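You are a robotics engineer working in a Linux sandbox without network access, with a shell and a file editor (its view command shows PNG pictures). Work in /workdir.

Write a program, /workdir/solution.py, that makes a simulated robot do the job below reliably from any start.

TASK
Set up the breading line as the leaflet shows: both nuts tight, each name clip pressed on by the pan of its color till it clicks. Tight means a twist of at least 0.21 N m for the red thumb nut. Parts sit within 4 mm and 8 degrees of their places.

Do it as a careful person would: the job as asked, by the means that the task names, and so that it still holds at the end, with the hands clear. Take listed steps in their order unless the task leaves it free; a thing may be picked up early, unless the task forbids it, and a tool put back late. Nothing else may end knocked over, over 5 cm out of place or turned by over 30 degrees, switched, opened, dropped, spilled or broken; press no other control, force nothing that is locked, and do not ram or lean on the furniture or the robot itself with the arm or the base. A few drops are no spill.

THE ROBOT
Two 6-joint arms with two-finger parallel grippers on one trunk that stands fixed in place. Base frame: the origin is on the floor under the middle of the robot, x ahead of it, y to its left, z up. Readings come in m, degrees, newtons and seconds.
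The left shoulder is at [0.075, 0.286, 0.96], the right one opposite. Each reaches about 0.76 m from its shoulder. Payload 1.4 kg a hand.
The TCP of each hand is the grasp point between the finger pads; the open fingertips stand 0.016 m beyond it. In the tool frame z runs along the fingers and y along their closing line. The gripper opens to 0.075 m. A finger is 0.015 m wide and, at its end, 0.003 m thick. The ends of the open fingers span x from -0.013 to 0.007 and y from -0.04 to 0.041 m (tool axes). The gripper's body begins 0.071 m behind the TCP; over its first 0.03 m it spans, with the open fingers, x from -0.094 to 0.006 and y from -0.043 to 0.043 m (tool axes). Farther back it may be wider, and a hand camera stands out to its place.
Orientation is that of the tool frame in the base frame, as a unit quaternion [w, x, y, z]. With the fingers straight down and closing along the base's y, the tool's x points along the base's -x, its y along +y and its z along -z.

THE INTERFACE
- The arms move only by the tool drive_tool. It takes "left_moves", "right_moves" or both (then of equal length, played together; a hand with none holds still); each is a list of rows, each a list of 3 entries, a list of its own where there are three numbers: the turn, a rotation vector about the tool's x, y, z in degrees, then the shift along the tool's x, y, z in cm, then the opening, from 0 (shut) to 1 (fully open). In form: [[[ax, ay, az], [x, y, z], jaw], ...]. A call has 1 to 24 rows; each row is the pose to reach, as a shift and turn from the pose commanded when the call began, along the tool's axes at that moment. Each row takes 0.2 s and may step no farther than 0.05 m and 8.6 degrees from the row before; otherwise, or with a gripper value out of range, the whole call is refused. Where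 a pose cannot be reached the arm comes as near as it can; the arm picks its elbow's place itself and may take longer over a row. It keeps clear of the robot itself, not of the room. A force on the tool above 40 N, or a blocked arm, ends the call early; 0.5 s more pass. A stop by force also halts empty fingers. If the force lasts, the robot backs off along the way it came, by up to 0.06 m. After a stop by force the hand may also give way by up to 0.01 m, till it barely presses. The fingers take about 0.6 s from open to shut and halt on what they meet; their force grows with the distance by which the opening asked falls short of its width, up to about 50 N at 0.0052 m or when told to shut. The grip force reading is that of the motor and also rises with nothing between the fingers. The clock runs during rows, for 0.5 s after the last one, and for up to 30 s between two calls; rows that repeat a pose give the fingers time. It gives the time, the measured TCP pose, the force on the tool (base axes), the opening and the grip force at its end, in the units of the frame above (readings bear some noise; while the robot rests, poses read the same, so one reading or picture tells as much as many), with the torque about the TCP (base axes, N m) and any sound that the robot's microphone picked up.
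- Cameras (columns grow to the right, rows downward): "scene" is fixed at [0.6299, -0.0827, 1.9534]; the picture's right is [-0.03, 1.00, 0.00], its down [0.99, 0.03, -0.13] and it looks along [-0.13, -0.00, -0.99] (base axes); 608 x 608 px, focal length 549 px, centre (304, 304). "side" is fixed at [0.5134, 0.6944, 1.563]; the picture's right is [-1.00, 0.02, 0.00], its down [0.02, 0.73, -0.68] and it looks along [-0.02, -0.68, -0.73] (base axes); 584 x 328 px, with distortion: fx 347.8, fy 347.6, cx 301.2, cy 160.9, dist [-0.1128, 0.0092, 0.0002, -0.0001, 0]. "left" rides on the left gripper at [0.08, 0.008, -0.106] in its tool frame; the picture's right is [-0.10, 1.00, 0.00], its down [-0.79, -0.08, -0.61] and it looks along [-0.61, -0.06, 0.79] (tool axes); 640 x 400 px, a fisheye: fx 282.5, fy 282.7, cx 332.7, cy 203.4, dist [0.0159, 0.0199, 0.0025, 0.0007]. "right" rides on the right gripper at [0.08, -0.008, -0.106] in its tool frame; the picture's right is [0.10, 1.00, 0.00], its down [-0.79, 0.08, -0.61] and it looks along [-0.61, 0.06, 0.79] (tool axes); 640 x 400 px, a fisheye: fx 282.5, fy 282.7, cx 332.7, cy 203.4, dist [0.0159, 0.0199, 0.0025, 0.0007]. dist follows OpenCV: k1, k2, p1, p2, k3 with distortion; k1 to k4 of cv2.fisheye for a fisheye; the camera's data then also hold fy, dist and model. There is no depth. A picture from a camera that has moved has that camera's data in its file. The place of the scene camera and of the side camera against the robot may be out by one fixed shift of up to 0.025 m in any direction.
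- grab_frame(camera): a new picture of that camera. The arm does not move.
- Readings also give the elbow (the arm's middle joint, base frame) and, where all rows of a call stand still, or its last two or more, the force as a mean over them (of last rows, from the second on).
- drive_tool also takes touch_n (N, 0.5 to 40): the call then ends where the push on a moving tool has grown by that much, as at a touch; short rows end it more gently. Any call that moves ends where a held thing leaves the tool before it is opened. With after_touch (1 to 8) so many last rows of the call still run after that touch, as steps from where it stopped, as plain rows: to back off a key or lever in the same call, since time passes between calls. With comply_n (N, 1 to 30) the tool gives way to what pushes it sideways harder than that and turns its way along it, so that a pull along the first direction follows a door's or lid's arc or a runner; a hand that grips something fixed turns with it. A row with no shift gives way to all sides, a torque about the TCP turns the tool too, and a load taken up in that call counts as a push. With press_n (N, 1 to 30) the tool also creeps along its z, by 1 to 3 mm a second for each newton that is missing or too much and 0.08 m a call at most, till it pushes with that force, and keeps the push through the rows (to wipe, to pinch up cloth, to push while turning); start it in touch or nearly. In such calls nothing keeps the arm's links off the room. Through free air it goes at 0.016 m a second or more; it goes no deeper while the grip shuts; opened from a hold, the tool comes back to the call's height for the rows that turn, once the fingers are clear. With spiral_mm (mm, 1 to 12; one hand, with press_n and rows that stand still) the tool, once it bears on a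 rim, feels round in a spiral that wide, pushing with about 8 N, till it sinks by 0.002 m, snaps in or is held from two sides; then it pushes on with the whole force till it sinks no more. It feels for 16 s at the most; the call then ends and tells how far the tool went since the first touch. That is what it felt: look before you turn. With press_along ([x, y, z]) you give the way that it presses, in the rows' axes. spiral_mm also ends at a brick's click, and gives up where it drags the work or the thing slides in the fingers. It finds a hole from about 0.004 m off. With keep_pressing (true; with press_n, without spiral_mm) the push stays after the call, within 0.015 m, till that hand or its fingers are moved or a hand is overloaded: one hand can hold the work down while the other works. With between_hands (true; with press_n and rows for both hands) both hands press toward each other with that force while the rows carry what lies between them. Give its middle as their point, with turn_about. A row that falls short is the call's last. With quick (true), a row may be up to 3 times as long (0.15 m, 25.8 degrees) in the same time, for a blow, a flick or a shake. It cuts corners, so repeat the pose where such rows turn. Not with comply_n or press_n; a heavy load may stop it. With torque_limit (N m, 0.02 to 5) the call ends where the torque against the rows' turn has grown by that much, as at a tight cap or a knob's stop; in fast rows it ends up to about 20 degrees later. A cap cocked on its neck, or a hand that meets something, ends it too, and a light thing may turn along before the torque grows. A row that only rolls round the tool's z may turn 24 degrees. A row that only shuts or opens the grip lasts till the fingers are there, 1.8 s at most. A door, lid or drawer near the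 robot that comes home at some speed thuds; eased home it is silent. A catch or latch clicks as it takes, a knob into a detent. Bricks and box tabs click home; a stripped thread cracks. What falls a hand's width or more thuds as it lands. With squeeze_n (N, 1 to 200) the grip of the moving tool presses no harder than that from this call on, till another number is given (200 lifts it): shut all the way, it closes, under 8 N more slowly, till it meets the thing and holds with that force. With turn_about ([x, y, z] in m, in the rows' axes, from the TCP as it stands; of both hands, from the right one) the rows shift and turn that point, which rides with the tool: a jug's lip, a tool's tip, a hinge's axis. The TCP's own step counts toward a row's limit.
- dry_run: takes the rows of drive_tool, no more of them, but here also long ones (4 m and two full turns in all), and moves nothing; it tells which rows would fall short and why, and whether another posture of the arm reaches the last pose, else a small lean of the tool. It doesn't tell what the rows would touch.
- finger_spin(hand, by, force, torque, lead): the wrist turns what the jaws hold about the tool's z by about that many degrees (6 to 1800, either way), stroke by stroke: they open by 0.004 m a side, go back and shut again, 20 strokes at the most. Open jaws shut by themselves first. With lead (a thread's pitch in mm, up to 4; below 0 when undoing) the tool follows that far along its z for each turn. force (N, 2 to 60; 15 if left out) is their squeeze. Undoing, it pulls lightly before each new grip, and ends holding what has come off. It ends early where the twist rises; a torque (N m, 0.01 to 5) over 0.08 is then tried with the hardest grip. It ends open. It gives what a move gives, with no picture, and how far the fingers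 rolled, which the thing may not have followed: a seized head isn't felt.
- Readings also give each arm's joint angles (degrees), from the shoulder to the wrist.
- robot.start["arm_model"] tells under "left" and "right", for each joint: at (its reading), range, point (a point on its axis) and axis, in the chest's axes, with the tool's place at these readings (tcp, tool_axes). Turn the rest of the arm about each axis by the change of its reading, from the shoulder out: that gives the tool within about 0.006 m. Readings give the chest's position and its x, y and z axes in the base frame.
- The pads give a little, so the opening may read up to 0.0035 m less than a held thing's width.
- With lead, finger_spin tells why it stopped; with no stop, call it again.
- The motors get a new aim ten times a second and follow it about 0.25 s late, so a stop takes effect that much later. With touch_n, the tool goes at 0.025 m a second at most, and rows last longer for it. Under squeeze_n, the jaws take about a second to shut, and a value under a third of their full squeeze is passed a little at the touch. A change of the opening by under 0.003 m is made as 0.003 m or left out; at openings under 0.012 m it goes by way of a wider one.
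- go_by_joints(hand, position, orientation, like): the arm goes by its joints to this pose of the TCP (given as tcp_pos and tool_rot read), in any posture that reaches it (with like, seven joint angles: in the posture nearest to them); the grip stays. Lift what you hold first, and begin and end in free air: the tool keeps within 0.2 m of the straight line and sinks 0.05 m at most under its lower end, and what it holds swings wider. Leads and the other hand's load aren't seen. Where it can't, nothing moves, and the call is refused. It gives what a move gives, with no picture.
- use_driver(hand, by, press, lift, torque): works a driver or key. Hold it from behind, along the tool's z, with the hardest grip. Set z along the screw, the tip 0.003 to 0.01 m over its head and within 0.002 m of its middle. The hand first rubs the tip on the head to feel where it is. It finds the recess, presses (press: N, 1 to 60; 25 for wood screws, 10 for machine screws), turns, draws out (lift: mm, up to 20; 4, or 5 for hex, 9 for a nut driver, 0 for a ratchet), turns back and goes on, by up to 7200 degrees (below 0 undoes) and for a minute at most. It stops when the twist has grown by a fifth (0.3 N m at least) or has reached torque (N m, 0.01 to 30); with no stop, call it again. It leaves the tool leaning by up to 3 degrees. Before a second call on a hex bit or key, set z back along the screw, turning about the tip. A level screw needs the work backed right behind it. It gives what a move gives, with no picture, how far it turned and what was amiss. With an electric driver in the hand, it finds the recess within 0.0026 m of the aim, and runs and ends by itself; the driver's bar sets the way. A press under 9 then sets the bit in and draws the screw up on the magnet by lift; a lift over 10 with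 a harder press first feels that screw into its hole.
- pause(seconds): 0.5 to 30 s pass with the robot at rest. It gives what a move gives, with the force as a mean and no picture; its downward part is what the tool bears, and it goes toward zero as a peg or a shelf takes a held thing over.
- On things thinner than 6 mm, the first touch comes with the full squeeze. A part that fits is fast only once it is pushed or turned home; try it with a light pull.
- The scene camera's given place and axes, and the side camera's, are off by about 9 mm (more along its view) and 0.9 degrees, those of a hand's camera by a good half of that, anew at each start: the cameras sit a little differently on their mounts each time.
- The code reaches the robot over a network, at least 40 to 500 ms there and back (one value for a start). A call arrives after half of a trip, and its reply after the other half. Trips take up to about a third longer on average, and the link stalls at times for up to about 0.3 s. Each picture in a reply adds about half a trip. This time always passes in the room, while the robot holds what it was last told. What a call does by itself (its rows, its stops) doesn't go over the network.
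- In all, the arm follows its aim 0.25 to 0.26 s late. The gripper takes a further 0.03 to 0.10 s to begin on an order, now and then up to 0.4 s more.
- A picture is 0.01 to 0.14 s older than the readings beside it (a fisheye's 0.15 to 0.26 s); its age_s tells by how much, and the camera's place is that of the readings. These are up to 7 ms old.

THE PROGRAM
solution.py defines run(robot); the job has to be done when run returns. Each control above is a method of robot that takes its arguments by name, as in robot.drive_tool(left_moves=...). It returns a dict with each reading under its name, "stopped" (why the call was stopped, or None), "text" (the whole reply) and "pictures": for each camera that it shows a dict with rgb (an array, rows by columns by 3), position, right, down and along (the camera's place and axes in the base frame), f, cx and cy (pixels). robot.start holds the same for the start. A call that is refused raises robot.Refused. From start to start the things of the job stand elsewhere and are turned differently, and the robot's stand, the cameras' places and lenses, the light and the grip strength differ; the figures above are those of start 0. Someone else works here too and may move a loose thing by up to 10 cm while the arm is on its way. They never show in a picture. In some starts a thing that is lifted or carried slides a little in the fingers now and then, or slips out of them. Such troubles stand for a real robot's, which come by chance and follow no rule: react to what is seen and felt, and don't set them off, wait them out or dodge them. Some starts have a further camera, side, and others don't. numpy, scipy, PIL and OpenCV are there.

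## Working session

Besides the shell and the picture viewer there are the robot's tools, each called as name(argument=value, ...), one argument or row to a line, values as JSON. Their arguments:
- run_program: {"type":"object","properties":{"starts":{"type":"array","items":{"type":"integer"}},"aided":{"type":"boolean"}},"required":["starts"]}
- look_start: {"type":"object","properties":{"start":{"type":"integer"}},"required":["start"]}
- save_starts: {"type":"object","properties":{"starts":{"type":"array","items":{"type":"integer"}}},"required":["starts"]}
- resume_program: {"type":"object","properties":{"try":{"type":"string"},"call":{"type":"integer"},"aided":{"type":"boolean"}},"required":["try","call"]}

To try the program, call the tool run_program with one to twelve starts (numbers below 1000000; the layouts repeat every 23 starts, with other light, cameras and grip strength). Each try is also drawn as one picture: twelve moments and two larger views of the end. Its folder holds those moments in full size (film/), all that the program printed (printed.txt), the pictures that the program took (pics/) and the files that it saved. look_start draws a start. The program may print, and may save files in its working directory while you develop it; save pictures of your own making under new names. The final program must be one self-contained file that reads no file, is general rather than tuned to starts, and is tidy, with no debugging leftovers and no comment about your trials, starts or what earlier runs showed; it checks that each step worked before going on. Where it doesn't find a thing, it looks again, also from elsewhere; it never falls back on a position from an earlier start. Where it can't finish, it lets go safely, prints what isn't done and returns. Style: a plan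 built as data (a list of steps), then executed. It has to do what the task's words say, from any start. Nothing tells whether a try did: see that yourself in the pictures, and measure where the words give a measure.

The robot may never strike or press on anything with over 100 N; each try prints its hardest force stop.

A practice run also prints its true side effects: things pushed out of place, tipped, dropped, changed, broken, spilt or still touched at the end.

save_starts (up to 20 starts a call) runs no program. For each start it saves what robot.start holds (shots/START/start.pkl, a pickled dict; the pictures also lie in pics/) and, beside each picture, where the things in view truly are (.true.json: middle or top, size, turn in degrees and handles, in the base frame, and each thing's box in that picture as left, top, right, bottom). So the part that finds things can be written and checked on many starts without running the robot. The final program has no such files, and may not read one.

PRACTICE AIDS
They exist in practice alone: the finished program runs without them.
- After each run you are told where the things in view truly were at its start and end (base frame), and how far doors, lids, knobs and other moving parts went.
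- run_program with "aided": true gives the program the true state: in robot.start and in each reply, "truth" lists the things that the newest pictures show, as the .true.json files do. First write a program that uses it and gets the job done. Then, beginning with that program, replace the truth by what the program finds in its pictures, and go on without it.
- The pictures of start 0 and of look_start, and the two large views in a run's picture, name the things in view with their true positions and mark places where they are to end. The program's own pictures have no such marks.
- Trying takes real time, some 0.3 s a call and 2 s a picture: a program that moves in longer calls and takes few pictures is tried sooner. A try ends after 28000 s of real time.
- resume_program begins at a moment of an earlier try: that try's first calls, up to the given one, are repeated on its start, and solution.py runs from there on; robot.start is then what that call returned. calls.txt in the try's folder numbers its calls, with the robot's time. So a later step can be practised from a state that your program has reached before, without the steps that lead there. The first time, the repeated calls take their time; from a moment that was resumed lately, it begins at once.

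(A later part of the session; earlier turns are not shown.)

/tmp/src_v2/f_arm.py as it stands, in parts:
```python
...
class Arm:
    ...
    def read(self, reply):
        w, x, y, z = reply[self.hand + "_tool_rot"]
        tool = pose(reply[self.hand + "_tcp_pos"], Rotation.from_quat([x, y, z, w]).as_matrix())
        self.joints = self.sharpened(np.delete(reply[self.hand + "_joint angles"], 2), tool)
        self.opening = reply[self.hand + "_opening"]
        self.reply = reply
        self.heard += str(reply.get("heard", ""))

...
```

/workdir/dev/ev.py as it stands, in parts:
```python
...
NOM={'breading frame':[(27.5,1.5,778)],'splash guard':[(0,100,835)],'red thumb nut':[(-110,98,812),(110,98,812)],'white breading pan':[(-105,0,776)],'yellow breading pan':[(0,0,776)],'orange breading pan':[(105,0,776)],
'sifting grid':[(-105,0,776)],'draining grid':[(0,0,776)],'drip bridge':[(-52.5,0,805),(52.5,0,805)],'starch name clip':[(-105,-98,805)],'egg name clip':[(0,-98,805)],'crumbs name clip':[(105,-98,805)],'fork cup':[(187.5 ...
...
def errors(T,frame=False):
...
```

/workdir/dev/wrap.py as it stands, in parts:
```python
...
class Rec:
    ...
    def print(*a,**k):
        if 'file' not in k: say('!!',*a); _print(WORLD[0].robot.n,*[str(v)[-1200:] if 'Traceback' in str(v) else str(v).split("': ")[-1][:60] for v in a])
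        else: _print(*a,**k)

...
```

run_program(
  starts=[1024,1025,1026,1027,1028,1029,1030,1031,1032,1033,1034,1037],
)

```text
start 1024: the program ran to its end; ended at 3557 s after 1254 calls; force stops 0; side effects: none; picture: runs/070_start1024/film.png
truly, at the start (base frame, m): breading frame middle [0.642, -0.126, 0.778], turned -86.0 degrees; white breading pan middle [0.553, 0.2, 0.765], turned -2.0 degrees; yellow breading pan middle [0.716, 0.214, 0.765], turned -178.0 degrees; orange breading pan middle [0.408, 0.201, 0.765], turned -23.0 degrees; sifting grid middle [0.742, -0.432, 0.761], turned -179.0 degrees; draining grid middle [0.682, -0.552, 0.761], turned -88.0 degrees; drip bridge middle [0.628, -0.418, 0.755], turned 19.0 degrees; drip bridge middle [0.466, -0.519, 0.755], turned -6.0 degrees; fork cup middle [0.38, -0.399, 0.782], turned 59.0 degrees; splash guard middle [0.459, -0.082, 0.777], turned -97.0 degrees; starch name clip middle [0.453, -0.293, 0.747], turned -159.0 degrees; egg name clip middle [0.362, -0.09, 0.747], turned 152.0 degrees; crumbs name clip middle [0.373, -0.316, 0.747], turned -95.0 degrees; red thumb nut middle [0.375, -0.005, 0.748], turned 158.0 degrees; red thumb nut middle [0.455, -0.389, 0.748], turned 71.0 degrees
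truly, at the end (base frame, m): breading frame middle [0.426, -0.114, 0.778], turned -90.0 degrees; white breading pan middle [0.424, 0.019, 0.776], turned 90.0 degrees; yellow breading pan middle [0.424, -0.086, 0.776], turned 90.0 degrees; orange breading pan middle [0.424, -0.191, 0.776], turned -90.0 degrees; sifting grid middle [0.426, 0.018, 0.776], turned -90.0 degrees; draining grid middle [0.424, -0.087, 0.776], turned -90.0 degrees; drip bridge middle [0.423, -0.033, 0.805], turned 90.0 degrees; drip bridge middle [0.424, -0.138, 0.805], turned 90.0 degrees; fork cup middle [0.453, -0.273, 0.788], turned 88.0 degrees; splash guard middle [0.524, -0.086, 0.835], turned -90.0 degrees; starch name clip middle [0.326, 0.019, 0.805], turned -91.0 degrees; egg name clip middle [0.326, -0.086, 0.805], turned -90.0 degrees; crumbs name clip middle [0.327, -0.191, 0.805], turned -90.0 degrees; red thumb nut middle [0.523, -0.196, 0.812], turned 38.0 degrees; red thumb nut middle [0.522, 0.024, 0.812], turned -77.0 degrees
Trouble in 'bring the frame within reach': something is in the way of the right hand
The nut 1 stood a twist of 0.66 N m.
The nut 2 stood a twist of 0.84 N m.
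The breading line is set up.

start 1025: the program ran to its end; ended at 3753 s after 1338 calls; force stops 0; side effects: none; picture: runs/070_start1025/film.png
truly, at the start (base frame, m): breading frame middle [0.643, 0.078, 0.778], turned -98.0 degrees; white breading pan middle [0.563, 0.424, 0.765], turned 8.0 degrees; yellow breading pan middle [0.749, 0.459, 0.765], turned -90.0 degrees; orange breading pan middle [0.42, 0.466, 0.765], turned 11.0 degrees; sifting grid middle [0.705, -0.318, 0.761], turned 4.0 degrees; draining grid middle [0.559, -0.302, 0.761], turned -36.0 degrees; drip bridge middle [0.439, -0.457, 0.755], turned 83.0 degrees; drip bridge middle [0.529, -0.197, 0.755], turned -94.0 degrees; fork cup middle [0.389, -0.377, 0.782], turned 49.0 degrees; splash guard middle [0.446, 0.084, 0.777], turned -91.0 degrees; starch name clip middle [0.363, 0.084, 0.747], turned -89.0 degrees; egg name clip middle [0.381, 0.228, 0.747], turned -151.0 degrees; crumbs name clip middle [0.392, 0.008, 0.747], turned -106.0 degrees; red thumb nut middle [0.439, 0.306, 0.748], turned -110.0 degrees; red thumb nut middle [0.378, -0.125, 0.748], turned -60.0 degrees
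truly, at the end (base frame, m): breading frame middle [0.451, -0.059, 0.778], turned -90.0 degrees; white breading pan middle [0.448, 0.073, 0.776], turned -90.0 degrees; yellow breading pan middle [0.449, -0.032, 0.776], turned -89.0 degrees; orange breading pan middle [0.45, -0.136, 0.776], turned -90.0 degrees; sifting grid middle [0.449, 0.072, 0.776], turned 90.0 degrees; draining grid middle [0.45, -0.032, 0.776], turned -90.0 degrees; drip bridge middle [0.449, -0.083, 0.805], turned 91.0 degrees; drip bridge middle [0.449, 0.022, 0.805], turned -89.0 degrees; fork cup middle [0.481, -0.219, 0.788], turned 125.0 degrees; splash guard middle [0.548, -0.032, 0.835], turned -90.0 degrees; starch name clip middle [0.35, 0.073, 0.805], turned -90.0 degrees; egg name clip middle [0.351, -0.032, 0.805], turned -90.0 degrees; crumbs name clip middle [0.352, -0.137, 0.805], turned 91.0 degrees; red thumb nut middle [0.546, 0.079, 0.812], turned -171.0 degrees; red thumb nut middle [0.548, -0.141, 0.812], turned 16.0 degrees
The nut 1 stood a twist of 0.35 N m.
The nut 2 stood a twist of 0.64 N m.
Trouble in 'press the name clips on': the egg clip is not where it was expected
Trouble in 'press the name clips on': the left arm was stopped: out of reach
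Trouble in 'press the name clips on': the left arm was stopped: out of reach
Trouble in 'press the name clips on': the egg clip is not where it was expected
Trouble in 'press the name clips on': the egg clip is not where it was expected
The breading line is set up.

start 1026: the program ran to its end; ended at 4266 s after 1519 calls; force stops 0; side effects: none; picture: runs/070_start1026/film.png
truly, at the start (base frame, m): breading frame middle [0.659, 0.067, 0.778], turned -89.0 degrees; white breading pan middle [0.526, 0.384, 0.765], turned -1.0 degrees; yellow breading pan middle [0.691, 0.444, 0.765], turned 136.0 degrees; orange breading pan middle [0.378, 0.371, 0.765], turned -19.0 degrees; sifting grid middle [0.686, -0.243, 0.761], turned 106.0 degrees; draining grid middle [0.477, -0.219, 0.761], turned -14.0 degrees; drip bridge middle [0.485, -0.494, 0.755], turned 85.0 degrees; drip bridge middle [0.364, -0.281, 0.755], turned -180.0 degrees; fork cup middle [0.548, -0.371, 0.782], turned 174.0 degrees; splash guard middle [0.479, 0.032, 0.777], turned -84.0 degrees; starch name clip middle [0.387, 0.091, 0.747], turned -74.0 degrees; egg name clip middle [0.328, 0.131, 0.747], turned -96.0 degrees; crumbs name clip middle [0.385, 0.019, 0.747], turned 168.0 degrees; red thumb nut middle [0.396, 0.245, 0.748], turned -76.0 degrees; red thumb nut middle [0.321, -0.071, 0.748], turned -38.0 degrees
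truly, at the end (base frame, m): breading frame middle [0.404, 0.056, 0.778], turned -89.0 degrees; white breading pan middle [0.4, 0.19, 0.776], turned -89.0 degrees; yellow breading pan middle [0.403, 0.084, 0.776], turned 91.0 degrees; orange breading pan middle [0.404, -0.021, 0.776], turned -89.0 degrees; sifting grid middle [0.402, 0.189, 0.776], turned 90.0 degrees; draining grid middle [0.403, 0.083, 0.776], turned -89.0 degrees; drip bridge middle [0.403, 0.032, 0.805], turned 91.0 degrees; drip bridge middle [0.402, 0.137, 0.805], turned 91.0 degrees; fork cup middle [0.434, -0.103, 0.788], turned -94.0 degrees; splash guard middle [0.501, 0.085, 0.835], turned -89.0 degrees; starch name clip middle [0.303, 0.188, 0.805], turned -89.0 degrees; egg name clip middle [0.305, 0.083, 0.805], turned -89.0 degrees; crumbs name clip middle [0.306, -0.022, 0.805], turned -89.0 degrees; red thumb nut middle [0.499, 0.195, 0.812], turned -47.0 degrees; red thumb nut middle [0.502, -0.025, 0.812], turned -54.0 degrees
The nut 1 stood a twist of 0.63 N m.
The nut 2 stood a twist of 0.48 N m.
Trouble in 'hang the pans in the frame': the yellow pan is not where it was expected
The breading line is set up.

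start 1027: the program ran to its end; ended at 3882 s after 1405 calls; force stops 1, the hardest at 40 N; side effects: none; picture: runs/070_start1027/film.png
truly, at the start (base frame, m): breading frame middle [0.724, 0.034, 0.778], turned -88.0 degrees; white breading pan middle [0.55, 0.325, 0.765], turned 0.0 degrees; yellow breading pan middle [0.719, 0.358, 0.765], turned -132.0 degrees; orange breading pan middle [0.414, 0.343, 0.765], turned -172.0 degrees; sifting grid middle [0.782, -0.291, 0.761], turned -97.0 degrees; draining grid middle [0.576, -0.404, 0.761], turned -103.0 degrees; drip bridge middle [0.594, -0.269, 0.755], turned 68.0 degrees; drip bridge middle [0.423, -0.301, 0.755], turned -162.0 degrees; fork cup middle [0.488, -0.503, 0.782], turned -94.0 degrees; splash guard middle [0.443, 0.0, 0.777], turned -90.0 degrees; starch name clip middle [0.373, 0.077, 0.747], turned 13.0 degrees; egg name clip middle [0.529, -0.034, 0.747], turned -52.0 degrees; crumbs name clip middle [0.39, -0.092, 0.747], turned 102.0 degrees; red thumb nut middle [0.515, 0.153, 0.748], turned -147.0 degrees; red thumb nut middle [0.493, -0.16, 0.748], turned 177.0 degrees
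truly, at the end (base frame, m): breading frame middle [0.433, 0.015, 0.778], turned -90.0 degrees; white breading pan middle [0.43, 0.147, 0.776], turned -90.0 degrees; yellow breading pan middle [0.43, 0.042, 0.776], turned -90.0 degrees; orange breading pan middle [0.432, -0.062, 0.776], turned 90.0 degrees; sifting grid middle [0.431, 0.147, 0.776], turned -91.0 degrees; draining grid middle [0.431, 0.042, 0.776], turned -89.0 degrees; drip bridge middle [0.432, 0.095, 0.805], turned 91.0 degrees; drip bridge middle [0.431, -0.01, 0.805], turned -90.0 degrees; fork cup middle [0.461, -0.145, 0.788], turned -48.0 degrees; splash guard middle [0.53, 0.043, 0.835], turned -90.0 degrees; starch name clip middle [0.333, 0.147, 0.805], turned -89.0 degrees; egg name clip middle [0.333, 0.042, 0.805], turned -90.0 degrees; crumbs name clip middle [0.334, -0.063, 0.805], turned 90.0 degrees; red thumb nut middle [0.529, 0.153, 0.812], turned -135.0 degrees; red thumb nut middle [0.53, -0.067, 0.812], turned 162.0 degrees
Trouble in 'bring the frame within reach': the left arm was stopped: stopped in row 23 (left hand): the force on the tool passed its limit at 40 N (the readings are from after the stop); the commanded pose is now the measured one
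The nut 1 stood a twist of 0.83 N m.
The nut 2 stood a twist of 0.58 N m.
The breading line is set up.

start 1028: the program ran to its end; ended at 3996 s after 1408 calls; force stops 0; side effects: none; picture: runs/070_start1028/film.png
truly, at the start (base frame, m): breading frame middle [0.644, 0.014, 0.778], turned -84.0 degrees; white breading pan middle [0.545, 0.331, 0.765], turned -4.0 degrees; yellow breading pan middle [0.771, 0.334, 0.765], turned -162.0 degrees; orange breading pan middle [0.408, 0.355, 0.765], turned -5.0 degrees; sifting grid middle [0.722, -0.307, 0.761], turned 159.0 degrees; draining grid middle [0.742, -0.491, 0.761], turned 109.0 degrees; drip bridge middle [0.461, -0.454, 0.755], turned -174.0 degrees; drip bridge middle [0.38, -0.306, 0.755], turned 1.0 degrees; fork cup middle [0.575, -0.268, 0.782], turned -122.0 degrees; splash guard middle [0.458, -0.056, 0.777], turned -97.0 degrees; starch name clip middle [0.376, 0.1, 0.747], turned -107.0 degrees; egg name clip middle [0.475, 0.187, 0.747], turned -73.0 degrees; crumbs name clip middle [0.392, 0.014, 0.747], turned -79.0 degrees; red thumb nut middle [0.414, 0.171, 0.748], turned 51.0 degrees; red thumb nut middle [0.465, -0.284, 0.748], turned 1.0 degrees
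truly, at the end (base frame, m): breading frame middle [0.451, -0.034, 0.778], turned -90.0 degrees; white breading pan middle [0.45, 0.1, 0.776], turned -90.0 degrees; yellow breading pan middle [0.449, -0.007, 0.776], turned 90.0 degrees; orange breading pan middle [0.449, -0.111, 0.776], turned -90.0 degrees; sifting grid middle [0.452, 0.099, 0.776], turned -90.0 degrees; draining grid middle [0.451, -0.006, 0.776], turned 90.0 degrees; drip bridge middle [0.449, -0.058, 0.805], turned -90.0 degrees; drip bridge middle [0.45, 0.046, 0.805], turned 90.0 degrees; fork cup middle [0.478, -0.193, 0.788], turned -166.0 degrees; splash guard middle [0.549, -0.007, 0.835], turned -90.0 degrees; starch name clip middle [0.353, 0.099, 0.805], turned -89.0 degrees; egg name clip middle [0.352, -0.006, 0.805], turned -90.0 degrees; crumbs name clip middle [0.352, -0.111, 0.805], turned -91.0 degrees; red thumb nut middle [0.549, 0.103, 0.812], turned -43.0 degrees; red thumb nut middle [0.547, -0.117, 0.812], turned -37.0 degrees
The nut 1 stood a twist of 0.61 N m.
The nut 2 stood a twist of 1.06 N m.
The breading line is set up.

start 1029: the program ran to its end; ended at 3648 s after 1318 calls; force stops 0; side effects: none; picture: runs/070_start1029/film.png
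truly, at the start (base frame, m): breading frame middle [0.618, 0.164, 0.778], turned -94.0 degrees; white breading pan middle [0.535, 0.501, 0.765], turned 3.0 degrees; yellow breading pan middle [0.72, 0.497, 0.765], turned -13.0 degrees; orange breading pan middle [0.371, 0.449, 0.765], turned 14.0 degrees; sifting grid middle [0.716, -0.121, 0.761], turned 71.0 degrees; draining grid middle [0.583, -0.198, 0.761], turned -167.0 degrees; drip bridge middle [0.448, -0.168, 0.755], turned -3.0 degrees; drip bridge middle [0.327, -0.184, 0.755], turned -7.0 degrees; fork cup middle [0.417, -0.284, 0.782], turned -74.0 degrees; splash guard middle [0.383, 0.195, 0.777], turned -86.0 degrees; starch name clip middle [0.325, 0.118, 0.747], turned -75.0 degrees; egg name clip middle [0.312, 0.211, 0.747], turned -3.0 degrees; crumbs name clip middle [0.454, 0.06, 0.747], turned -66.0 degrees; red thumb nut middle [0.443, 0.297, 0.748], turned 81.0 degrees; red thumb nut middle [0.376, -0.051, 0.748], turned -138.0 degrees
truly, at the end (base frame, m): breading frame middle [0.392, 0.125, 0.778], turned -90.0 degrees; white breading pan middle [0.39, 0.257, 0.776], turned -90.0 degrees; yellow breading pan middle [0.391, 0.152, 0.776], turned -90.0 degrees; orange breading pan middle [0.39, 0.047, 0.776], turned -90.0 degrees; sifting grid middle [0.392, 0.258, 0.776], turned -90.0 degrees; draining grid middle [0.391, 0.153, 0.776], turned -89.0 degrees; drip bridge middle [0.391, 0.205, 0.805], turned -90.0 degrees; drip bridge middle [0.39, 0.1, 0.805], turned 89.0 degrees; fork cup middle [0.42, -0.035, 0.788], turned -74.0 degrees; splash guard middle [0.489, 0.153, 0.835], turned -90.0 degrees; starch name clip middle [0.292, 0.258, 0.805], turned -90.0 degrees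; egg name clip middle [0.292, 0.153, 0.805], turned -91.0 degrees; crumbs name clip middle [0.292, 0.048, 0.805], turned 89.0 degrees; red thumb nut middle [0.488, 0.262, 0.812], turned 59.0 degrees; red thumb nut middle [0.488, 0.042, 0.812], turned -172.0 degrees
The nut 1 stood a twist of 0.52 N m.
The nut 2 stood a twist of 0.46 N m.
Trouble in 'hang the pans in the frame': the left arm was stopped: stopped in row 6 (left hand): the held thing left the tool; the commanded pose is now the measured one
Trouble in 'stand the fork cup in its hole': the cup does not sit right
The breading line is set up.

start 1030: the program ran to its end; ended at 4351 s after 1625 calls; force stops 0; side effects: none; picture: runs/070_start1030/film.png
truly, at the start (base frame, m): breading frame middle [0.617, 0.141, 0.778], turned -95.0 degrees; white breading pan middle [0.531, 0.463, 0.765], turned -4.0 degrees; yellow breading pan middle [0.735, 0.479, 0.765], turned 52.0 degrees; orange breading pan middle [0.385, 0.5, 0.765], turned -9.0 degrees; sifting grid middle [0.673, -0.146, 0.761], turned -5.0 degrees; draining grid middle [0.48, -0.146, 0.761], turned 120.0 degrees; drip bridge middle [0.608, -0.394, 0.755], turned 159.0 degrees; drip bridge middle [0.354, -0.154, 0.755], turned 153.0 degrees; fork cup middle [0.401, -0.336, 0.782], turned 35.0 degrees; splash guard middle [0.429, 0.216, 0.777], turned 90.0 degrees; starch name clip middle [0.383, 0.099, 0.747], turned -85.0 degrees; egg name clip middle [0.351, 0.234, 0.747], turned 158.0 degrees; crumbs name clip middle [0.398, -0.03, 0.747], turned 69.0 degrees; red thumb nut middle [0.342, 0.383, 0.748], turned -109.0 degrees; red thumb nut middle [0.334, 0.059, 0.748], turned 153.0 degrees
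truly, at the end (base frame, m): breading frame middle [0.422, 0.122, 0.778], turned -88.0 degrees; white breading pan middle [0.416, 0.255, 0.776], turned -89.0 degrees; yellow breading pan middle [0.419, 0.149, 0.776], turned 92.0 degrees; orange breading pan middle [0.422, 0.045, 0.776], turned -89.0 degrees; sifting grid middle [0.419, 0.254, 0.776], turned 92.0 degrees; draining grid middle [0.421, 0.15, 0.776], turned 93.0 degrees; drip bridge middle [0.418, 0.202, 0.805], turned -88.0 degrees; drip bridge middle [0.422, 0.097, 0.805], turned -89.0 degrees; fork cup middle [0.455, -0.037, 0.788], turned 12.0 degrees; splash guard middle [0.52, 0.153, 0.835], turned -89.0 degrees; starch name clip middle [0.319, 0.252, 0.805], turned -88.0 degrees; egg name clip middle [0.322, 0.147, 0.805], turned 91.0 degrees; crumbs name clip middle [0.325, 0.042, 0.805], turned 91.0 degrees; red thumb nut middle [0.515, 0.262, 0.812], turned 46.0 degrees; red thumb nut middle [0.521, 0.042, 0.812], turned 152.0 degrees
Trouble in 'set the splash guard on its studs': the guard does not go onto its seat
The nut 1 stood a twist of 0.94 N m.
The nut 2 stood a twist of 0.81 N m.
The breading line is set up.

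start 1031: the program ran to its end; ended at 3225 s after 1157 calls; force stops 0; side effects: none; picture: runs/070_start1031/film.png
truly, at the start (base frame, m): breading frame middle [0.573, 0.119, 0.778], turned 100.0 degrees; white breading pan middle [0.448, 0.442, 0.765], turned 7.0 degrees; yellow breading pan middle [0.699, 0.451, 0.765], turned -94.0 degrees; orange breading pan middle [0.316, 0.442, 0.765], turned -5.0 degrees; sifting grid middle [0.576, -0.238, 0.761], turned 90.0 degrees; draining grid middle [0.429, -0.241, 0.761], turned -73.0 degrees; drip bridge middle [0.456, -0.341, 0.755], turned 105.0 degrees; drip bridge middle [0.283, -0.193, 0.755], turned -11.0 degrees; fork cup middle [0.65, -0.163, 0.782], turned -19.0 degrees; splash guard middle [0.33, 0.179, 0.777], turned -90.0 degrees; starch name clip middle [0.285, 0.083, 0.747], turned -90.0 degrees; egg name clip middle [0.267, 0.272, 0.747], turned 71.0 degrees; crumbs name clip middle [0.381, -0.053, 0.747], turned 94.0 degrees; red thumb nut middle [0.387, 0.308, 0.748], turned 147.0 degrees; red thumb nut middle [0.41, -0.153, 0.748], turned 71.0 degrees
truly, at the end (base frame, m): breading frame middle [0.405, 0.125, 0.778], turned 85.0 degrees; white breading pan middle [0.393, -0.008, 0.776], turned -95.0 degrees; yellow breading pan middle [0.404, 0.097, 0.776], turned -95.0 degrees; orange breading pan middle [0.414, 0.203, 0.776], turned -95.0 degrees; sifting grid middle [0.395, -0.007, 0.776], turned 85.0 degrees; draining grid middle [0.402, 0.099, 0.776], turned 85.0 degrees; drip bridge middle [0.398, 0.045, 0.805], turned 84.0 degrees; drip bridge middle [0.408, 0.15, 0.805], turned 85.0 degrees; fork cup middle [0.39, 0.287, 0.788], turned 25.0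 degrees; splash guard middle [0.305, 0.106, 0.835], turned 85.0 degrees; starch name clip middle [0.492, -0.016, 0.805], turned -95.0 degrees; egg name clip middle [0.501, 0.089, 0.805], turned -96.0 degrees; crumbs name clip middle [0.511, 0.193, 0.805], turned 84.0 degrees; red thumb nut middle [0.316, 0.216, 0.812], turned 41.0 degrees; red thumb nut middle [0.296, -0.003, 0.812], turned 55.0 degrees
Trouble in 'tighten the thumb nuts': the left arm was stopped: stopped in row 19 (left hand): the held thing left the tool; the commanded pose is now the measured one
The nut 1 stood a twist of 0.62 N m.
The nut 2 stood a twist of 1.02 N m.
The breading line is set up.

start 1032: the program ran to its end; ended at 3912 s after 1434 calls; force stops 0; side effects: none; picture: runs/070_start1032/film.png
truly, at the start (base frame, m): breading frame middle [0.696, 0.044, 0.778], turned -88.0 degrees; white breading pan middle [0.591, 0.395, 0.765], turned -1.0 degrees; yellow breading pan middle [0.779, 0.38, 0.765], turned 120.0 degrees; orange breading pan middle [0.451, 0.381, 0.765], turned 1.0 degrees; sifting grid middle [0.759, -0.269, 0.761], turned -41.0 degrees; draining grid middle [0.596, -0.251, 0.761], turned -2.0 degrees; drip bridge middle [0.498, -0.164, 0.755], turned -6.0 degrees; drip bridge middle [0.55, -0.412, 0.755], turned 29.0 degrees; fork cup middle [0.446, -0.268, 0.782], turned 97.0 degrees; splash guard middle [0.512, 0.105, 0.777], turned -87.0 degrees; starch name clip middle [0.426, 0.067, 0.747], turned -7.0 degrees; egg name clip middle [0.417, 0.139, 0.747], turned -85.0 degrees; crumbs name clip middle [0.425, -0.033, 0.747], turned -104.0 degrees; red thumb nut middle [0.432, 0.225, 0.748], turned -88.0 degrees; red thumb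 nut middle [0.434, -0.133, 0.748], turned 71.0 degrees
truly, at the end (base frame, m): breading frame middle [0.5, 0.047, 0.778], turned -89.0 degrees; white breading pan middle [0.496, 0.178, 0.776], turned -89.0 degrees; yellow breading pan middle [0.498, 0.074, 0.776], turned 91.0 degrees; orange breading pan middle [0.5, -0.03, 0.776], turned -90.0 degrees; sifting grid middle [0.499, 0.178, 0.776], turned -88.0 degrees; draining grid middle [0.499, 0.072, 0.776], turned 91.0 degrees; drip bridge middle [0.498, 0.022, 0.805], turned -89.0 degrees; drip bridge middle [0.496, 0.125, 0.805], turned 90.0 degrees; fork cup middle [0.531, -0.113, 0.788], turned 79.0 degrees; splash guard middle [0.598, 0.075, 0.835], turned -89.0 degrees; starch name clip middle [0.399, 0.178, 0.805], turned 91.0 degrees; egg name clip middle [0.4, 0.073, 0.805], turned -88.0 degrees; crumbs name clip middle [0.402, -0.032, 0.805], turned -89.0 degrees; red thumb nut middle [0.595, 0.186, 0.812], turned -101.0 degrees; red thumb nut middle [0.598, -0.034, 0.812], turned -13.0 degrees
The nut 1 stood a twist of 1.00 N m.
The nut 2 stood a twist of 0.49 N m.
The breading line is set up.

start 1033: the program ran to its end; ended at 3238 s after 1235 calls; force stops 0; side effects: none; picture: runs/070_start1033/film.png
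truly, at the start (base frame, m): breading frame middle [0.571, 0.168, 0.778], turned -91.0 degrees; white breading pan middle [0.464, 0.555, 0.765], turned 10.0 degrees; yellow breading pan middle [0.638, 0.485, 0.765], turned -68.0 degrees; orange breading pan middle [0.324, 0.551, 0.765], turned -4.0 degrees; sifting grid middle [0.664, -0.127, 0.761], turned 148.0 degrees; draining grid middle [0.463, -0.118, 0.761], turned 158.0 degrees; drip bridge middle [0.536, -0.301, 0.755], turned -83.0 degrees; drip bridge middle [0.294, -0.069, 0.755], turned -172.0 degrees; fork cup middle [0.453, -0.235, 0.782], turned 120.0 degrees; splash guard middle [0.363, 0.183, 0.777], turned -91.0 degrees; starch name clip middle [0.271, 0.207, 0.747], turned 174.0 degrees; egg name clip middle [0.27, 0.286, 0.747], turned 91.0 degrees; crumbs name clip middle [0.275, 0.147, 0.747], turned 106.0 degrees; red thumb nut middle [0.321, 0.404, 0.748], turned -36.0 degrees; red thumb nut middle [0.302, 0.074, 0.748], turned 37.0 degrees
truly, at the end (base frame, m): breading frame middle [0.381, 0.06, 0.778], turned -91.0 degrees; white breading pan middle [0.38, 0.194, 0.776], turned -91.0 degrees; yellow breading pan middle [0.38, 0.089, 0.776], turned -91.0 degrees; orange breading pan middle [0.378, -0.017, 0.776], turned -91.0 degrees; sifting grid middle [0.382, 0.193, 0.776], turned -91.0 degrees; draining grid middle [0.381, 0.088, 0.776], turned 90.0 degrees; drip bridge middle [0.378, 0.036, 0.805], turned -91.0 degrees; drip bridge middle [0.381, 0.141, 0.805], turned -91.0 degrees; fork cup middle [0.406, -0.1, 0.788], turned -149.0 degrees; splash guard middle [0.479, 0.087, 0.835], turned -91.0 degrees; starch name clip middle [0.283, 0.194, 0.805], turned -92.0 degrees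; egg name clip middle [0.281, 0.089, 0.805], turned 90.0 degrees; crumbs name clip middle [0.28, -0.016, 0.805], turned 90.0 degrees; red thumb nut middle [0.479, 0.197, 0.812], turned -55.0 degrees; red thumb nut middle [0.476, -0.023, 0.812], turned -10.0 degrees
The nut 1 stood a twist of 0.79 N m.
The nut 2 stood a twist of 0.34 N m.
The breading line is set up.

start 1034: the program ran to its end; ended at 3672 s after 1220 calls; force stops 0; side effects: none; picture: runs/070_start1034/film.png
truly, at the start (base frame, m): breading frame middle [0.686, 0.014, 0.778], turned -104.0 degrees; white breading pan middle [0.615, 0.33, 0.765], turned -4.0 degrees; yellow breading pan middle [0.806, 0.342, 0.765], turned 146.0 degrees; orange breading pan middle [0.469, 0.466, 0.765], turned -180.0 degrees; sifting grid middle [0.686, -0.394, 0.761], turned -81.0 degrees; draining grid middle [0.739, -0.267, 0.761], turned 106.0 degrees; drip bridge middle [0.576, -0.259, 0.755], turned -77.0 degrees; drip bridge middle [0.464, -0.318, 0.755], turned 6.0 degrees; fork cup middle [0.541, -0.468, 0.782], turned 77.0 degrees; splash guard middle [0.488, 0.044, 0.777], turned -91.0 degrees; starch name clip middle [0.416, 0.056, 0.747], turned -101.0 degrees; egg name clip middle [0.414, 0.126, 0.747], turned -90.0 degrees; crumbs name clip middle [0.416, -0.073, 0.747], turned -138.0 degrees; red thumb nut middle [0.471, 0.237, 0.748], turned -91.0 degrees; red thumb nut middle [0.486, -0.17, 0.748], turned 58.0 degrees
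truly, at the end (base frame, m): breading frame middle [0.492, -0.051, 0.778], turned -90.0 degrees; white breading pan middle [0.49, 0.081, 0.776], turned -90.0 degrees; yellow breading pan middle [0.49, -0.024, 0.776], turned 90.0 degrees; orange breading pan middle [0.49, -0.129, 0.776], turned 90.0 degrees; sifting grid middle [0.493, 0.08, 0.776], turned -90.0 degrees; draining grid middle [0.491, -0.023, 0.776], turned 90.0 degrees; drip bridge middle [0.49, 0.027, 0.805], turned -90.0 degrees; drip bridge middle [0.491, -0.075, 0.805], turned 90.0 degrees; fork cup middle [0.52, -0.211, 0.788], turned 120.0 degrees; splash guard middle [0.589, -0.024, 0.835], turned -90.0 degrees; starch name clip middle [0.392, 0.081, 0.805], turned -90.0 degrees; egg name clip middle [0.392, -0.024, 0.805], turned -91.0 degrees; crumbs name clip middle [0.393, -0.129, 0.805], turned -90.0 degrees; red thumb nut middle [0.588, 0.086, 0.812], turned -131.0 degrees; red thumb nut middle [0.589, -0.134, 0.812], turned -154.0 degrees
The nut 1 stood a twist of 0.42 N m.
The nut 2 stood a twist of 0.68 N m.
The breading line is set up.

start 1037: the program ran to its end; ended at 4026 s after 1433 calls; force stops 0; side effects: none; picture: runs/070_start1037/film.png
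truly, at the start (base frame, m): breading frame middle [0.667, 0.011, 0.778], turned -87.0 degrees; white breading pan middle [0.595, 0.388, 0.765], turned 1.0 degrees; yellow breading pan middle [0.789, 0.372, 0.765], turned -112.0 degrees; orange breading pan middle [0.46, 0.376, 0.765], turned -177.0 degrees; sifting grid middle [0.688, -0.258, 0.761], turned 94.0 degrees; draining grid middle [0.546, -0.282, 0.761], turned 21.0 degrees; drip bridge middle [0.474, -0.441, 0.755], turned -164.0 degrees; drip bridge middle [0.46, -0.25, 0.755], turned -1.0 degrees; fork cup middle [0.77, -0.385, 0.782], turned -160.0 degrees; splash guard middle [0.494, 0.052, 0.777], turned 92.0 degrees; starch name clip middle [0.424, 0.104, 0.747], turned -44.0 degrees; egg name clip middle [0.423, 0.171, 0.747], turned -71.0 degrees; crumbs name clip middle [0.42, 0.017, 0.747], turned -54.0 degrees; red thumb nut middle [0.547, 0.254, 0.748], turned -79.0 degrees; red thumb nut middle [0.502, -0.154, 0.748], turned -153.0 degrees
truly, at the end (base frame, m): breading frame middle [0.497, 0.033, 0.778], turned -88.0 degrees; white breading pan middle [0.491, 0.165, 0.776], turned -89.0 degrees; yellow breading pan middle [0.494, 0.06, 0.776], turned -89.0 degrees; orange breading pan middle [0.497, -0.045, 0.776], turned 91.0 degrees; sifting grid middle [0.493, 0.166, 0.776], turned 92.0 degrees; draining grid middle [0.495, 0.059, 0.776], turned 91.0 degrees; drip bridge middle [0.494, 0.113, 0.805], turned -89.0 degrees; drip bridge middle [0.495, 0.008, 0.805], turned -89.0 degrees; fork cup middle [0.528, -0.126, 0.788], turned 125.0 degrees; splash guard middle [0.594, 0.063, 0.835], turned -89.0 degrees; starch name clip middle [0.394, 0.162, 0.805], turned 92.0 degrees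; egg name clip middle [0.396, 0.058, 0.805], turned -88.0 degrees; crumbs name clip middle [0.399, -0.047, 0.805], turned 91.0 degrees; red thumb nut middle [0.589, 0.173, 0.812], turned -97.0 degrees; red thumb nut middle [0.595, -0.047, 0.812], turned 157.0 degrees
The nut 1 stood a twist of 0.45 N m.
The nut 2 stood a twist of 1.00 N m.
The breading line is set up.
```

```bash
cd /workdir && ls runs/070_start1025 | head; ls runs/070_start1025/film | head -30; ls dev; cat dev/ev.py | head -40
```

```text
calls.txt
film
film.png
pics
printed.txt
solution.py
00_0s.png
01_75s.png
02_229s.png
03_371s.png
04_757s.png
05_1160s.png
06_1601s.png
07_1973s.png
08_2691s.png
09_3088s.png
10_3452s.png
11_3753s.png
_m.py
_s.py
_t.py
cam.py
chain.py
close.py
dims.py
dims2.py
dims3.py
drop.py
e1.py
e10.py
e11.py
e12.py
e13.py
e2.py
e3.py
e4.py
e5.py
e6.py
e7.py
e8.py
e9.py
env.py
errs.py
ev.py
fingerfit.py
fits.py
fl.py
full.py
fv.py
jl.py
kin.py
layouts.py
mk.py
mk_surv.py
models.py
offline.py
peek.py
peek2.py
plot.py
raw.py
relost.py
replay.py
short.py
smoke.py
sub.py
t_143.py
t_145.py
t_146.py
t_calls.py
t_ci.py
t_contact.py
t_cup2.py
t_cup3.py
t_cup4.py
t_deck.py
t_face.py
t_fast.py
t_find.py
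t_fric.py
t_fric2.py
t_grid.py
t_grid2.py
t_h0.py
t_h1.py
t_hf.py
t_insp.py
t_insp2.py
t_j.py
t_lock.py
t_lock2.py
t_look.py
t_mem.py
t_name.py
t_name2.py
t_park.py
t_person.py
t_piv.py
t_plan.py
t_rel.py
t_ride.py
t_room.py
t_scan.py
t_slip.py
t_slips.py
t_str.py
t_surv.py
t_surv2.py
t_surv3.py
t_surv4.py
t_survey.py
t_sv.py
t_tab.py
t_tow.py
t_track.py
t_tw.py
t_tw2.py
t_var.py
t_wind.py
t_x.py
tr.sh
tx.py
wrap.py
x1.py
x2.py
x3.py
x4.py
xlib.py
# ev.py run : final true errors of the parts, from aided logs
import pickle,sys,glob,numpy as np
NOM={'breading frame':[(27.5,1.5,778)],'splash guard':[(0,100,835)],'red thumb nut':[(-110,98,812),(110,98,812)],'white breading pan':[(-105,0,776)],'yellow breading pan':[(0,0,776)],'orange breading pan':[(105,0,776)],
'sifting grid':[(-105,0,776)],'draining grid':[(0,0,776)],'drip bridge':[(-52.5,0,805),(52.5,0,805)],'starch name clip':[(-105,-98,805)],'egg name clip':[(0,-98,805)],'crumbs name clip':[(105,-98,805)],'fork cup':[(187.5,30,788)]}
def R(a): a=np.radians(a); return np.array([[np.cos(a),-np.sin(a)],[np.sin(a),np.cos(a)]])
def errors(T,frame=False):
    f=[o for o in T if o['name']=='breading frame'][0]; yaw=f['yaw']; org=np.array(f['centre'][:2])*1000-R(yaw)@(27.5,1.5)
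    def rows():
        out=[]
        for o in T:
            if o['name'] not in NOM: continue
            p=np.r_[(np.array(o['centre'][:2])*1000-org)@R(yaw),o['centre'][2]*1000]; n=min(NOM[o['name']],key=lambda n:np.linalg.norm(p-n)); out.append((o,np.array(n,float),p-n))
        return out
    for _ in range(2):
        A=[];b=[]
        for o,n,e in rows():
            if any(k in o['name'] for k in('frame','nut','clip')) and np.abs(e).max()<4: A+=[[1,0,-n[1]],[0,1,n[0]]]; b+=list(e[:2])
        A+=[[0,0,50]]; b+=[0]
        x=np.linalg.lstsq(np.array(A,float),np.array(b),rcond=None)[0]; org=org+R(yaw)@x[:2]; yaw+=np.degrees(x[2])
    if frame: return org/1000,yaw
    return [(o['name'],e,0 if 'nut' in o['name'] or 'cup' in o['name'] else (o['yaw']-yaw+(180 if 'guard' in o['name'] else 90))%(360 if 'guard' in o['name'] else 180)-(180 if 'guard' in o['name'] else 90),o['tilt']) for o,n,e in rows()]
def line(T):
    E=errors(T); return '%2d '%len(E)+' '.join('%s%s(%.0f,%.0f,%.0f|%.0f,%d)'%('**' if np.linalg.norm(e)>3.5 or np.hypot(y,t)>7 else '',n.split()[0][:3]+n.split()[-1][:1],*e,y,t) for n,e,y,t in E if np.linalg.norm(e)>1.9 or np.hypot(y,t)>2.9)
if __name__=='__main__':
  for d in sorted(glob.glob(f'/workdir/runs/{sys.argv[1]}_start*')):
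    if not glob.glob(d+'/log.pkl'): continue
    st,log=pickle.load(open(d+'/log.pkl','rb')); last={}
    for n,k,r in log:
        if r and r.get('truth'):
            by={}
            for o in r['truth']: by.setdefault(o['name'],[]).append(o)
            last.update({a:b for a,b in by.items() if len(b)>=len(last.get(a,[]))})
    print(d.split('start')[1],line(sum(last.values(),[]))[:330])
```

View /workdir/runs/070_start1025/film.png

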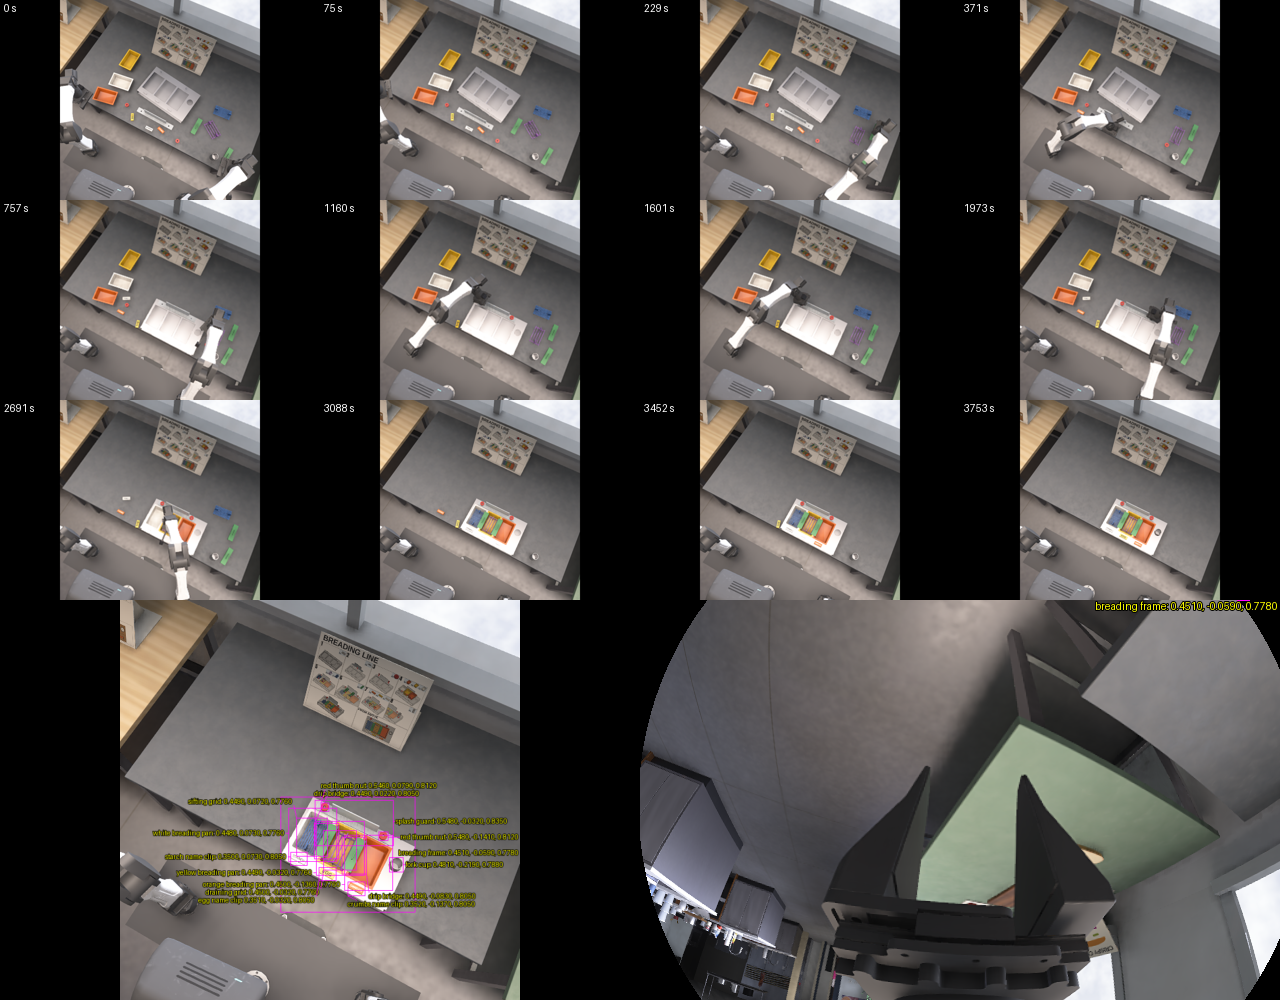

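```bash
cd /workdir && cat > dev/ends.py <<'EOF'
# ends.py file : errors from pasted end poses (mm): frame,white,yellow,orange,sifter,drainer,bridge,bridge,cup,guard,starch,egg,crumbs,nut,nut
import sys; sys.argv,arg=sys.argv[:1],sys.argv[1]
__name__='x'; exec(open('/workdir/dev/ev.py').read())
N=['breading frame','white breading pan','yellow breading pan','orange breading pan','sifting grid','draining grid','drip bridge','drip bridge','fork cup','splash guard','starch name clip','egg name clip','crumbs name clip','red thumb nut','red thumb nut']
for l in open(arg):
    s,*rest=l.split(':'); T=[]
    for n,t in zip(N,rest[0].split(';')):
        x,y,a=map(float,t.split()); T.append(dict(name=n,centre=[x/1e3,y/1e3,NOM[n][0][2]/1e3],yaw=a,tilt=0))
    E=errors(T); w=sorted(E,key=lambda e:-np.linalg.norm(e[1]))[:3]
    print(s,'worst turn %.0f'%max(abs(e[2]) for e in E),' '.join('%s %.1f (%.1f,%.1f);'%(e[0],np.linalg.norm(e[1]),*e[1][:2]) for e in w))
EOF
cat > /tmp/e070.txt <<'EOF'
1024:426 -114 -90;424 19 90;424 -86 90;424 -191 -90;426 18 -90;424 -87 -90;423 -33 90;424 -138 90;453 -273 88;524 -86 -90;326 19 -91;326 -86 -90;327 -191 -90;523 -196 0;522 24 0
1025:451 -59 -90;448 73 -90;449 -32 -89;450 -136 -90;449 72 90;450 -32 -90;449 -83 91;449 22 -89;481 -219 0;548 -32 -90;350 73 -90;351 -32 -90;352 -137 91;546 79 0;548 -141 0
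1026:404 56 -89;400 190 -89;403 84 91;404 -21 -89;402 189 90;403 83 -89;403 32 91;402 137 91;434 -103 0;501 85 -89;303 188 -89;305 83 -89;306 -22 -89;499 195 0;502 -25 0
1027:433 15 -90;430 147 -90;430 42 -90;432 -62 90;431 147 -91;431 42 -89;432 95 91;431 -10 -90;461 -145 0;530 43 -90;333 147 -89;333 42 -90;334 -63 90;529 153 0;530 -67 0
1028:451 -34 -90;450 100 -90;449 -7 90;449 -111 -90;452 99 -90;451 -6 90;449 -58 -90;450 46 90;478 -193 0;549 -7 -90;353 99 -89;352 -6 -90;352 -111 -91;549 103 0;547 -117 0
1029:392 125 -90;390 257 -90;391 152 -90;390 47 -90;392 258 -90;391 153 -89;391 205 -90;390 100 89;420 -35 0;489 153 -90;292 258 -90;292 153 -91;292 48 89;488 262 0;488 42 0
1030:422 122 -88;416 255 -89;419 149 92;422 45 -89;419 254 92;421 150 93;418 202 -88;422 97 -89;455 -37 0;520 153 -89;319 252 -88;322 147 91;325 42 91;515 262 0;521 42 0
1031:405 125 85;393 -8 -95;404 97 -95;414 203 -95;395 -7 85;402 99 85;398 45 84;408 150 85;390 287 0;305 106 85;492 -16 -95;501 89 -96;511 193 84;316 216 0;296 -3 0
1032:500 47 -89;496 178 -89;498 74 91;500 -30 -90;499 178 -88;499 72 91;498 22 -89;496 125 90;531 -113 0;598 75 -89;399 178 91;400 73 -88;402 -32 -89;595 186 0;598 -34 0
1033:381 60 -91;380 194 -91;380 89 -91;378 -17 -91;382 193 -91;381 88 90;378 36 -91;381 141 -91;406 -100 0;479 87 -91;283 194 -92;281 89 90;280 -16 90;479 197 0;476 -23 0
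1034:492 -51 -90;490 81 -90;490 -24 90;490 -129 90;493 80 -90;491 -23 90;490 27 -90;491 -75 90;520 -211 0;589 -24 -90;392 81 -90;392 -24 -91;393 -129 -90;588 86 0;589 -134 0
1037:497 33 -88;491 165 -89;494 60 -89;497 -45 91;493 166 92;495 59 91;494 113 -89;495 8 -89;528 -126 0;594 63 -89;394 162 92;396 58 -88;399 -47 91;589 173 0;595 -47 0
EOF
python dev/ends.py /tmp/e070.txt; head -3 runs/070_start1027/calls.txt; grep -n -i "stop" runs/070_start1027/calls.txt runs/070_start1025/calls.txt runs/070_start1024/calls.txt | cut -c1-250 | head; ls runs/070_start1027/pics | wc -l
```

```text
1024 worst turn 1 sifting grid 2.1 (1.0,1.8); fork cup 1.9 (-0.5,-1.8); drip bridge 1.4 (-0.6,-1.3);
1025 worst turn 1 sifting grid 1.7 (1.5,0.7); splash guard 1.6 (1.3,-1.1); draining grid 1.1 (0.5,0.9);
1026 worst turn 1 white breading pan 1.7 (-1.1,-1.3); splash guard 1.5 (0.1,-1.5); draining grid 1.1 (0.9,0.5);
1027 worst turn 1 yellow breading pan 1.5 (0.5,-1.4); splash guard 1.4 (-0.0,-1.4); fork cup 1.3 (0.1,-1.3);
1028 worst turn 1 white breading pan 1.7 (-1.5,-0.8); fork cup 1.5 (-1.2,-1.0); sifting grid 1.3 (-0.5,1.2);
1029 worst turn 1 sifting grid 1.7 (-0.5,1.7); splash guard 1.3 (-0.7,-1.1); yellow breading pan 1.1 (0.5,0.9);
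1030 worst turn 1 sifting grid 1.9 (0.5,1.8); white breading pan 1.3 (-0.6,-1.1); draining grid 1.2 (-0.5,1.1);
1031 worst turn 1 draining grid 2.3 (1.3,1.9); white breading pan 1.6 (-1.1,1.1); orange breading pan 1.1 (0.9,-0.6);
1032 worst turn 1 sifting grid 2.6 (1.5,2.2); draining grid 2.6 (2.5,0.6); drip bridge 2.5 (2.0,-1.6);
1033 worst turn 1 draining grid 1.5 (-0.1,1.5); white breading pan 1.3 (-1.1,-0.7); sifting grid 1.3 (-0.1,1.3);
1034 worst turn 1 sifting grid 3.1 (1.1,2.8); drip bridge 1.6 (1.6,-0.3); drip bridge 1.5 (-1.4,0.5);
1037 worst turn 1 sifting grid 1.7 (-0.7,1.5); draining grid 1.5 (1.4,0.7); fork cup 1.3 (-0.3,-1.3);
1 0.9 s go_by_joints
2 5.6 s drive_tool
3 5.8 s grab_frame
582
```

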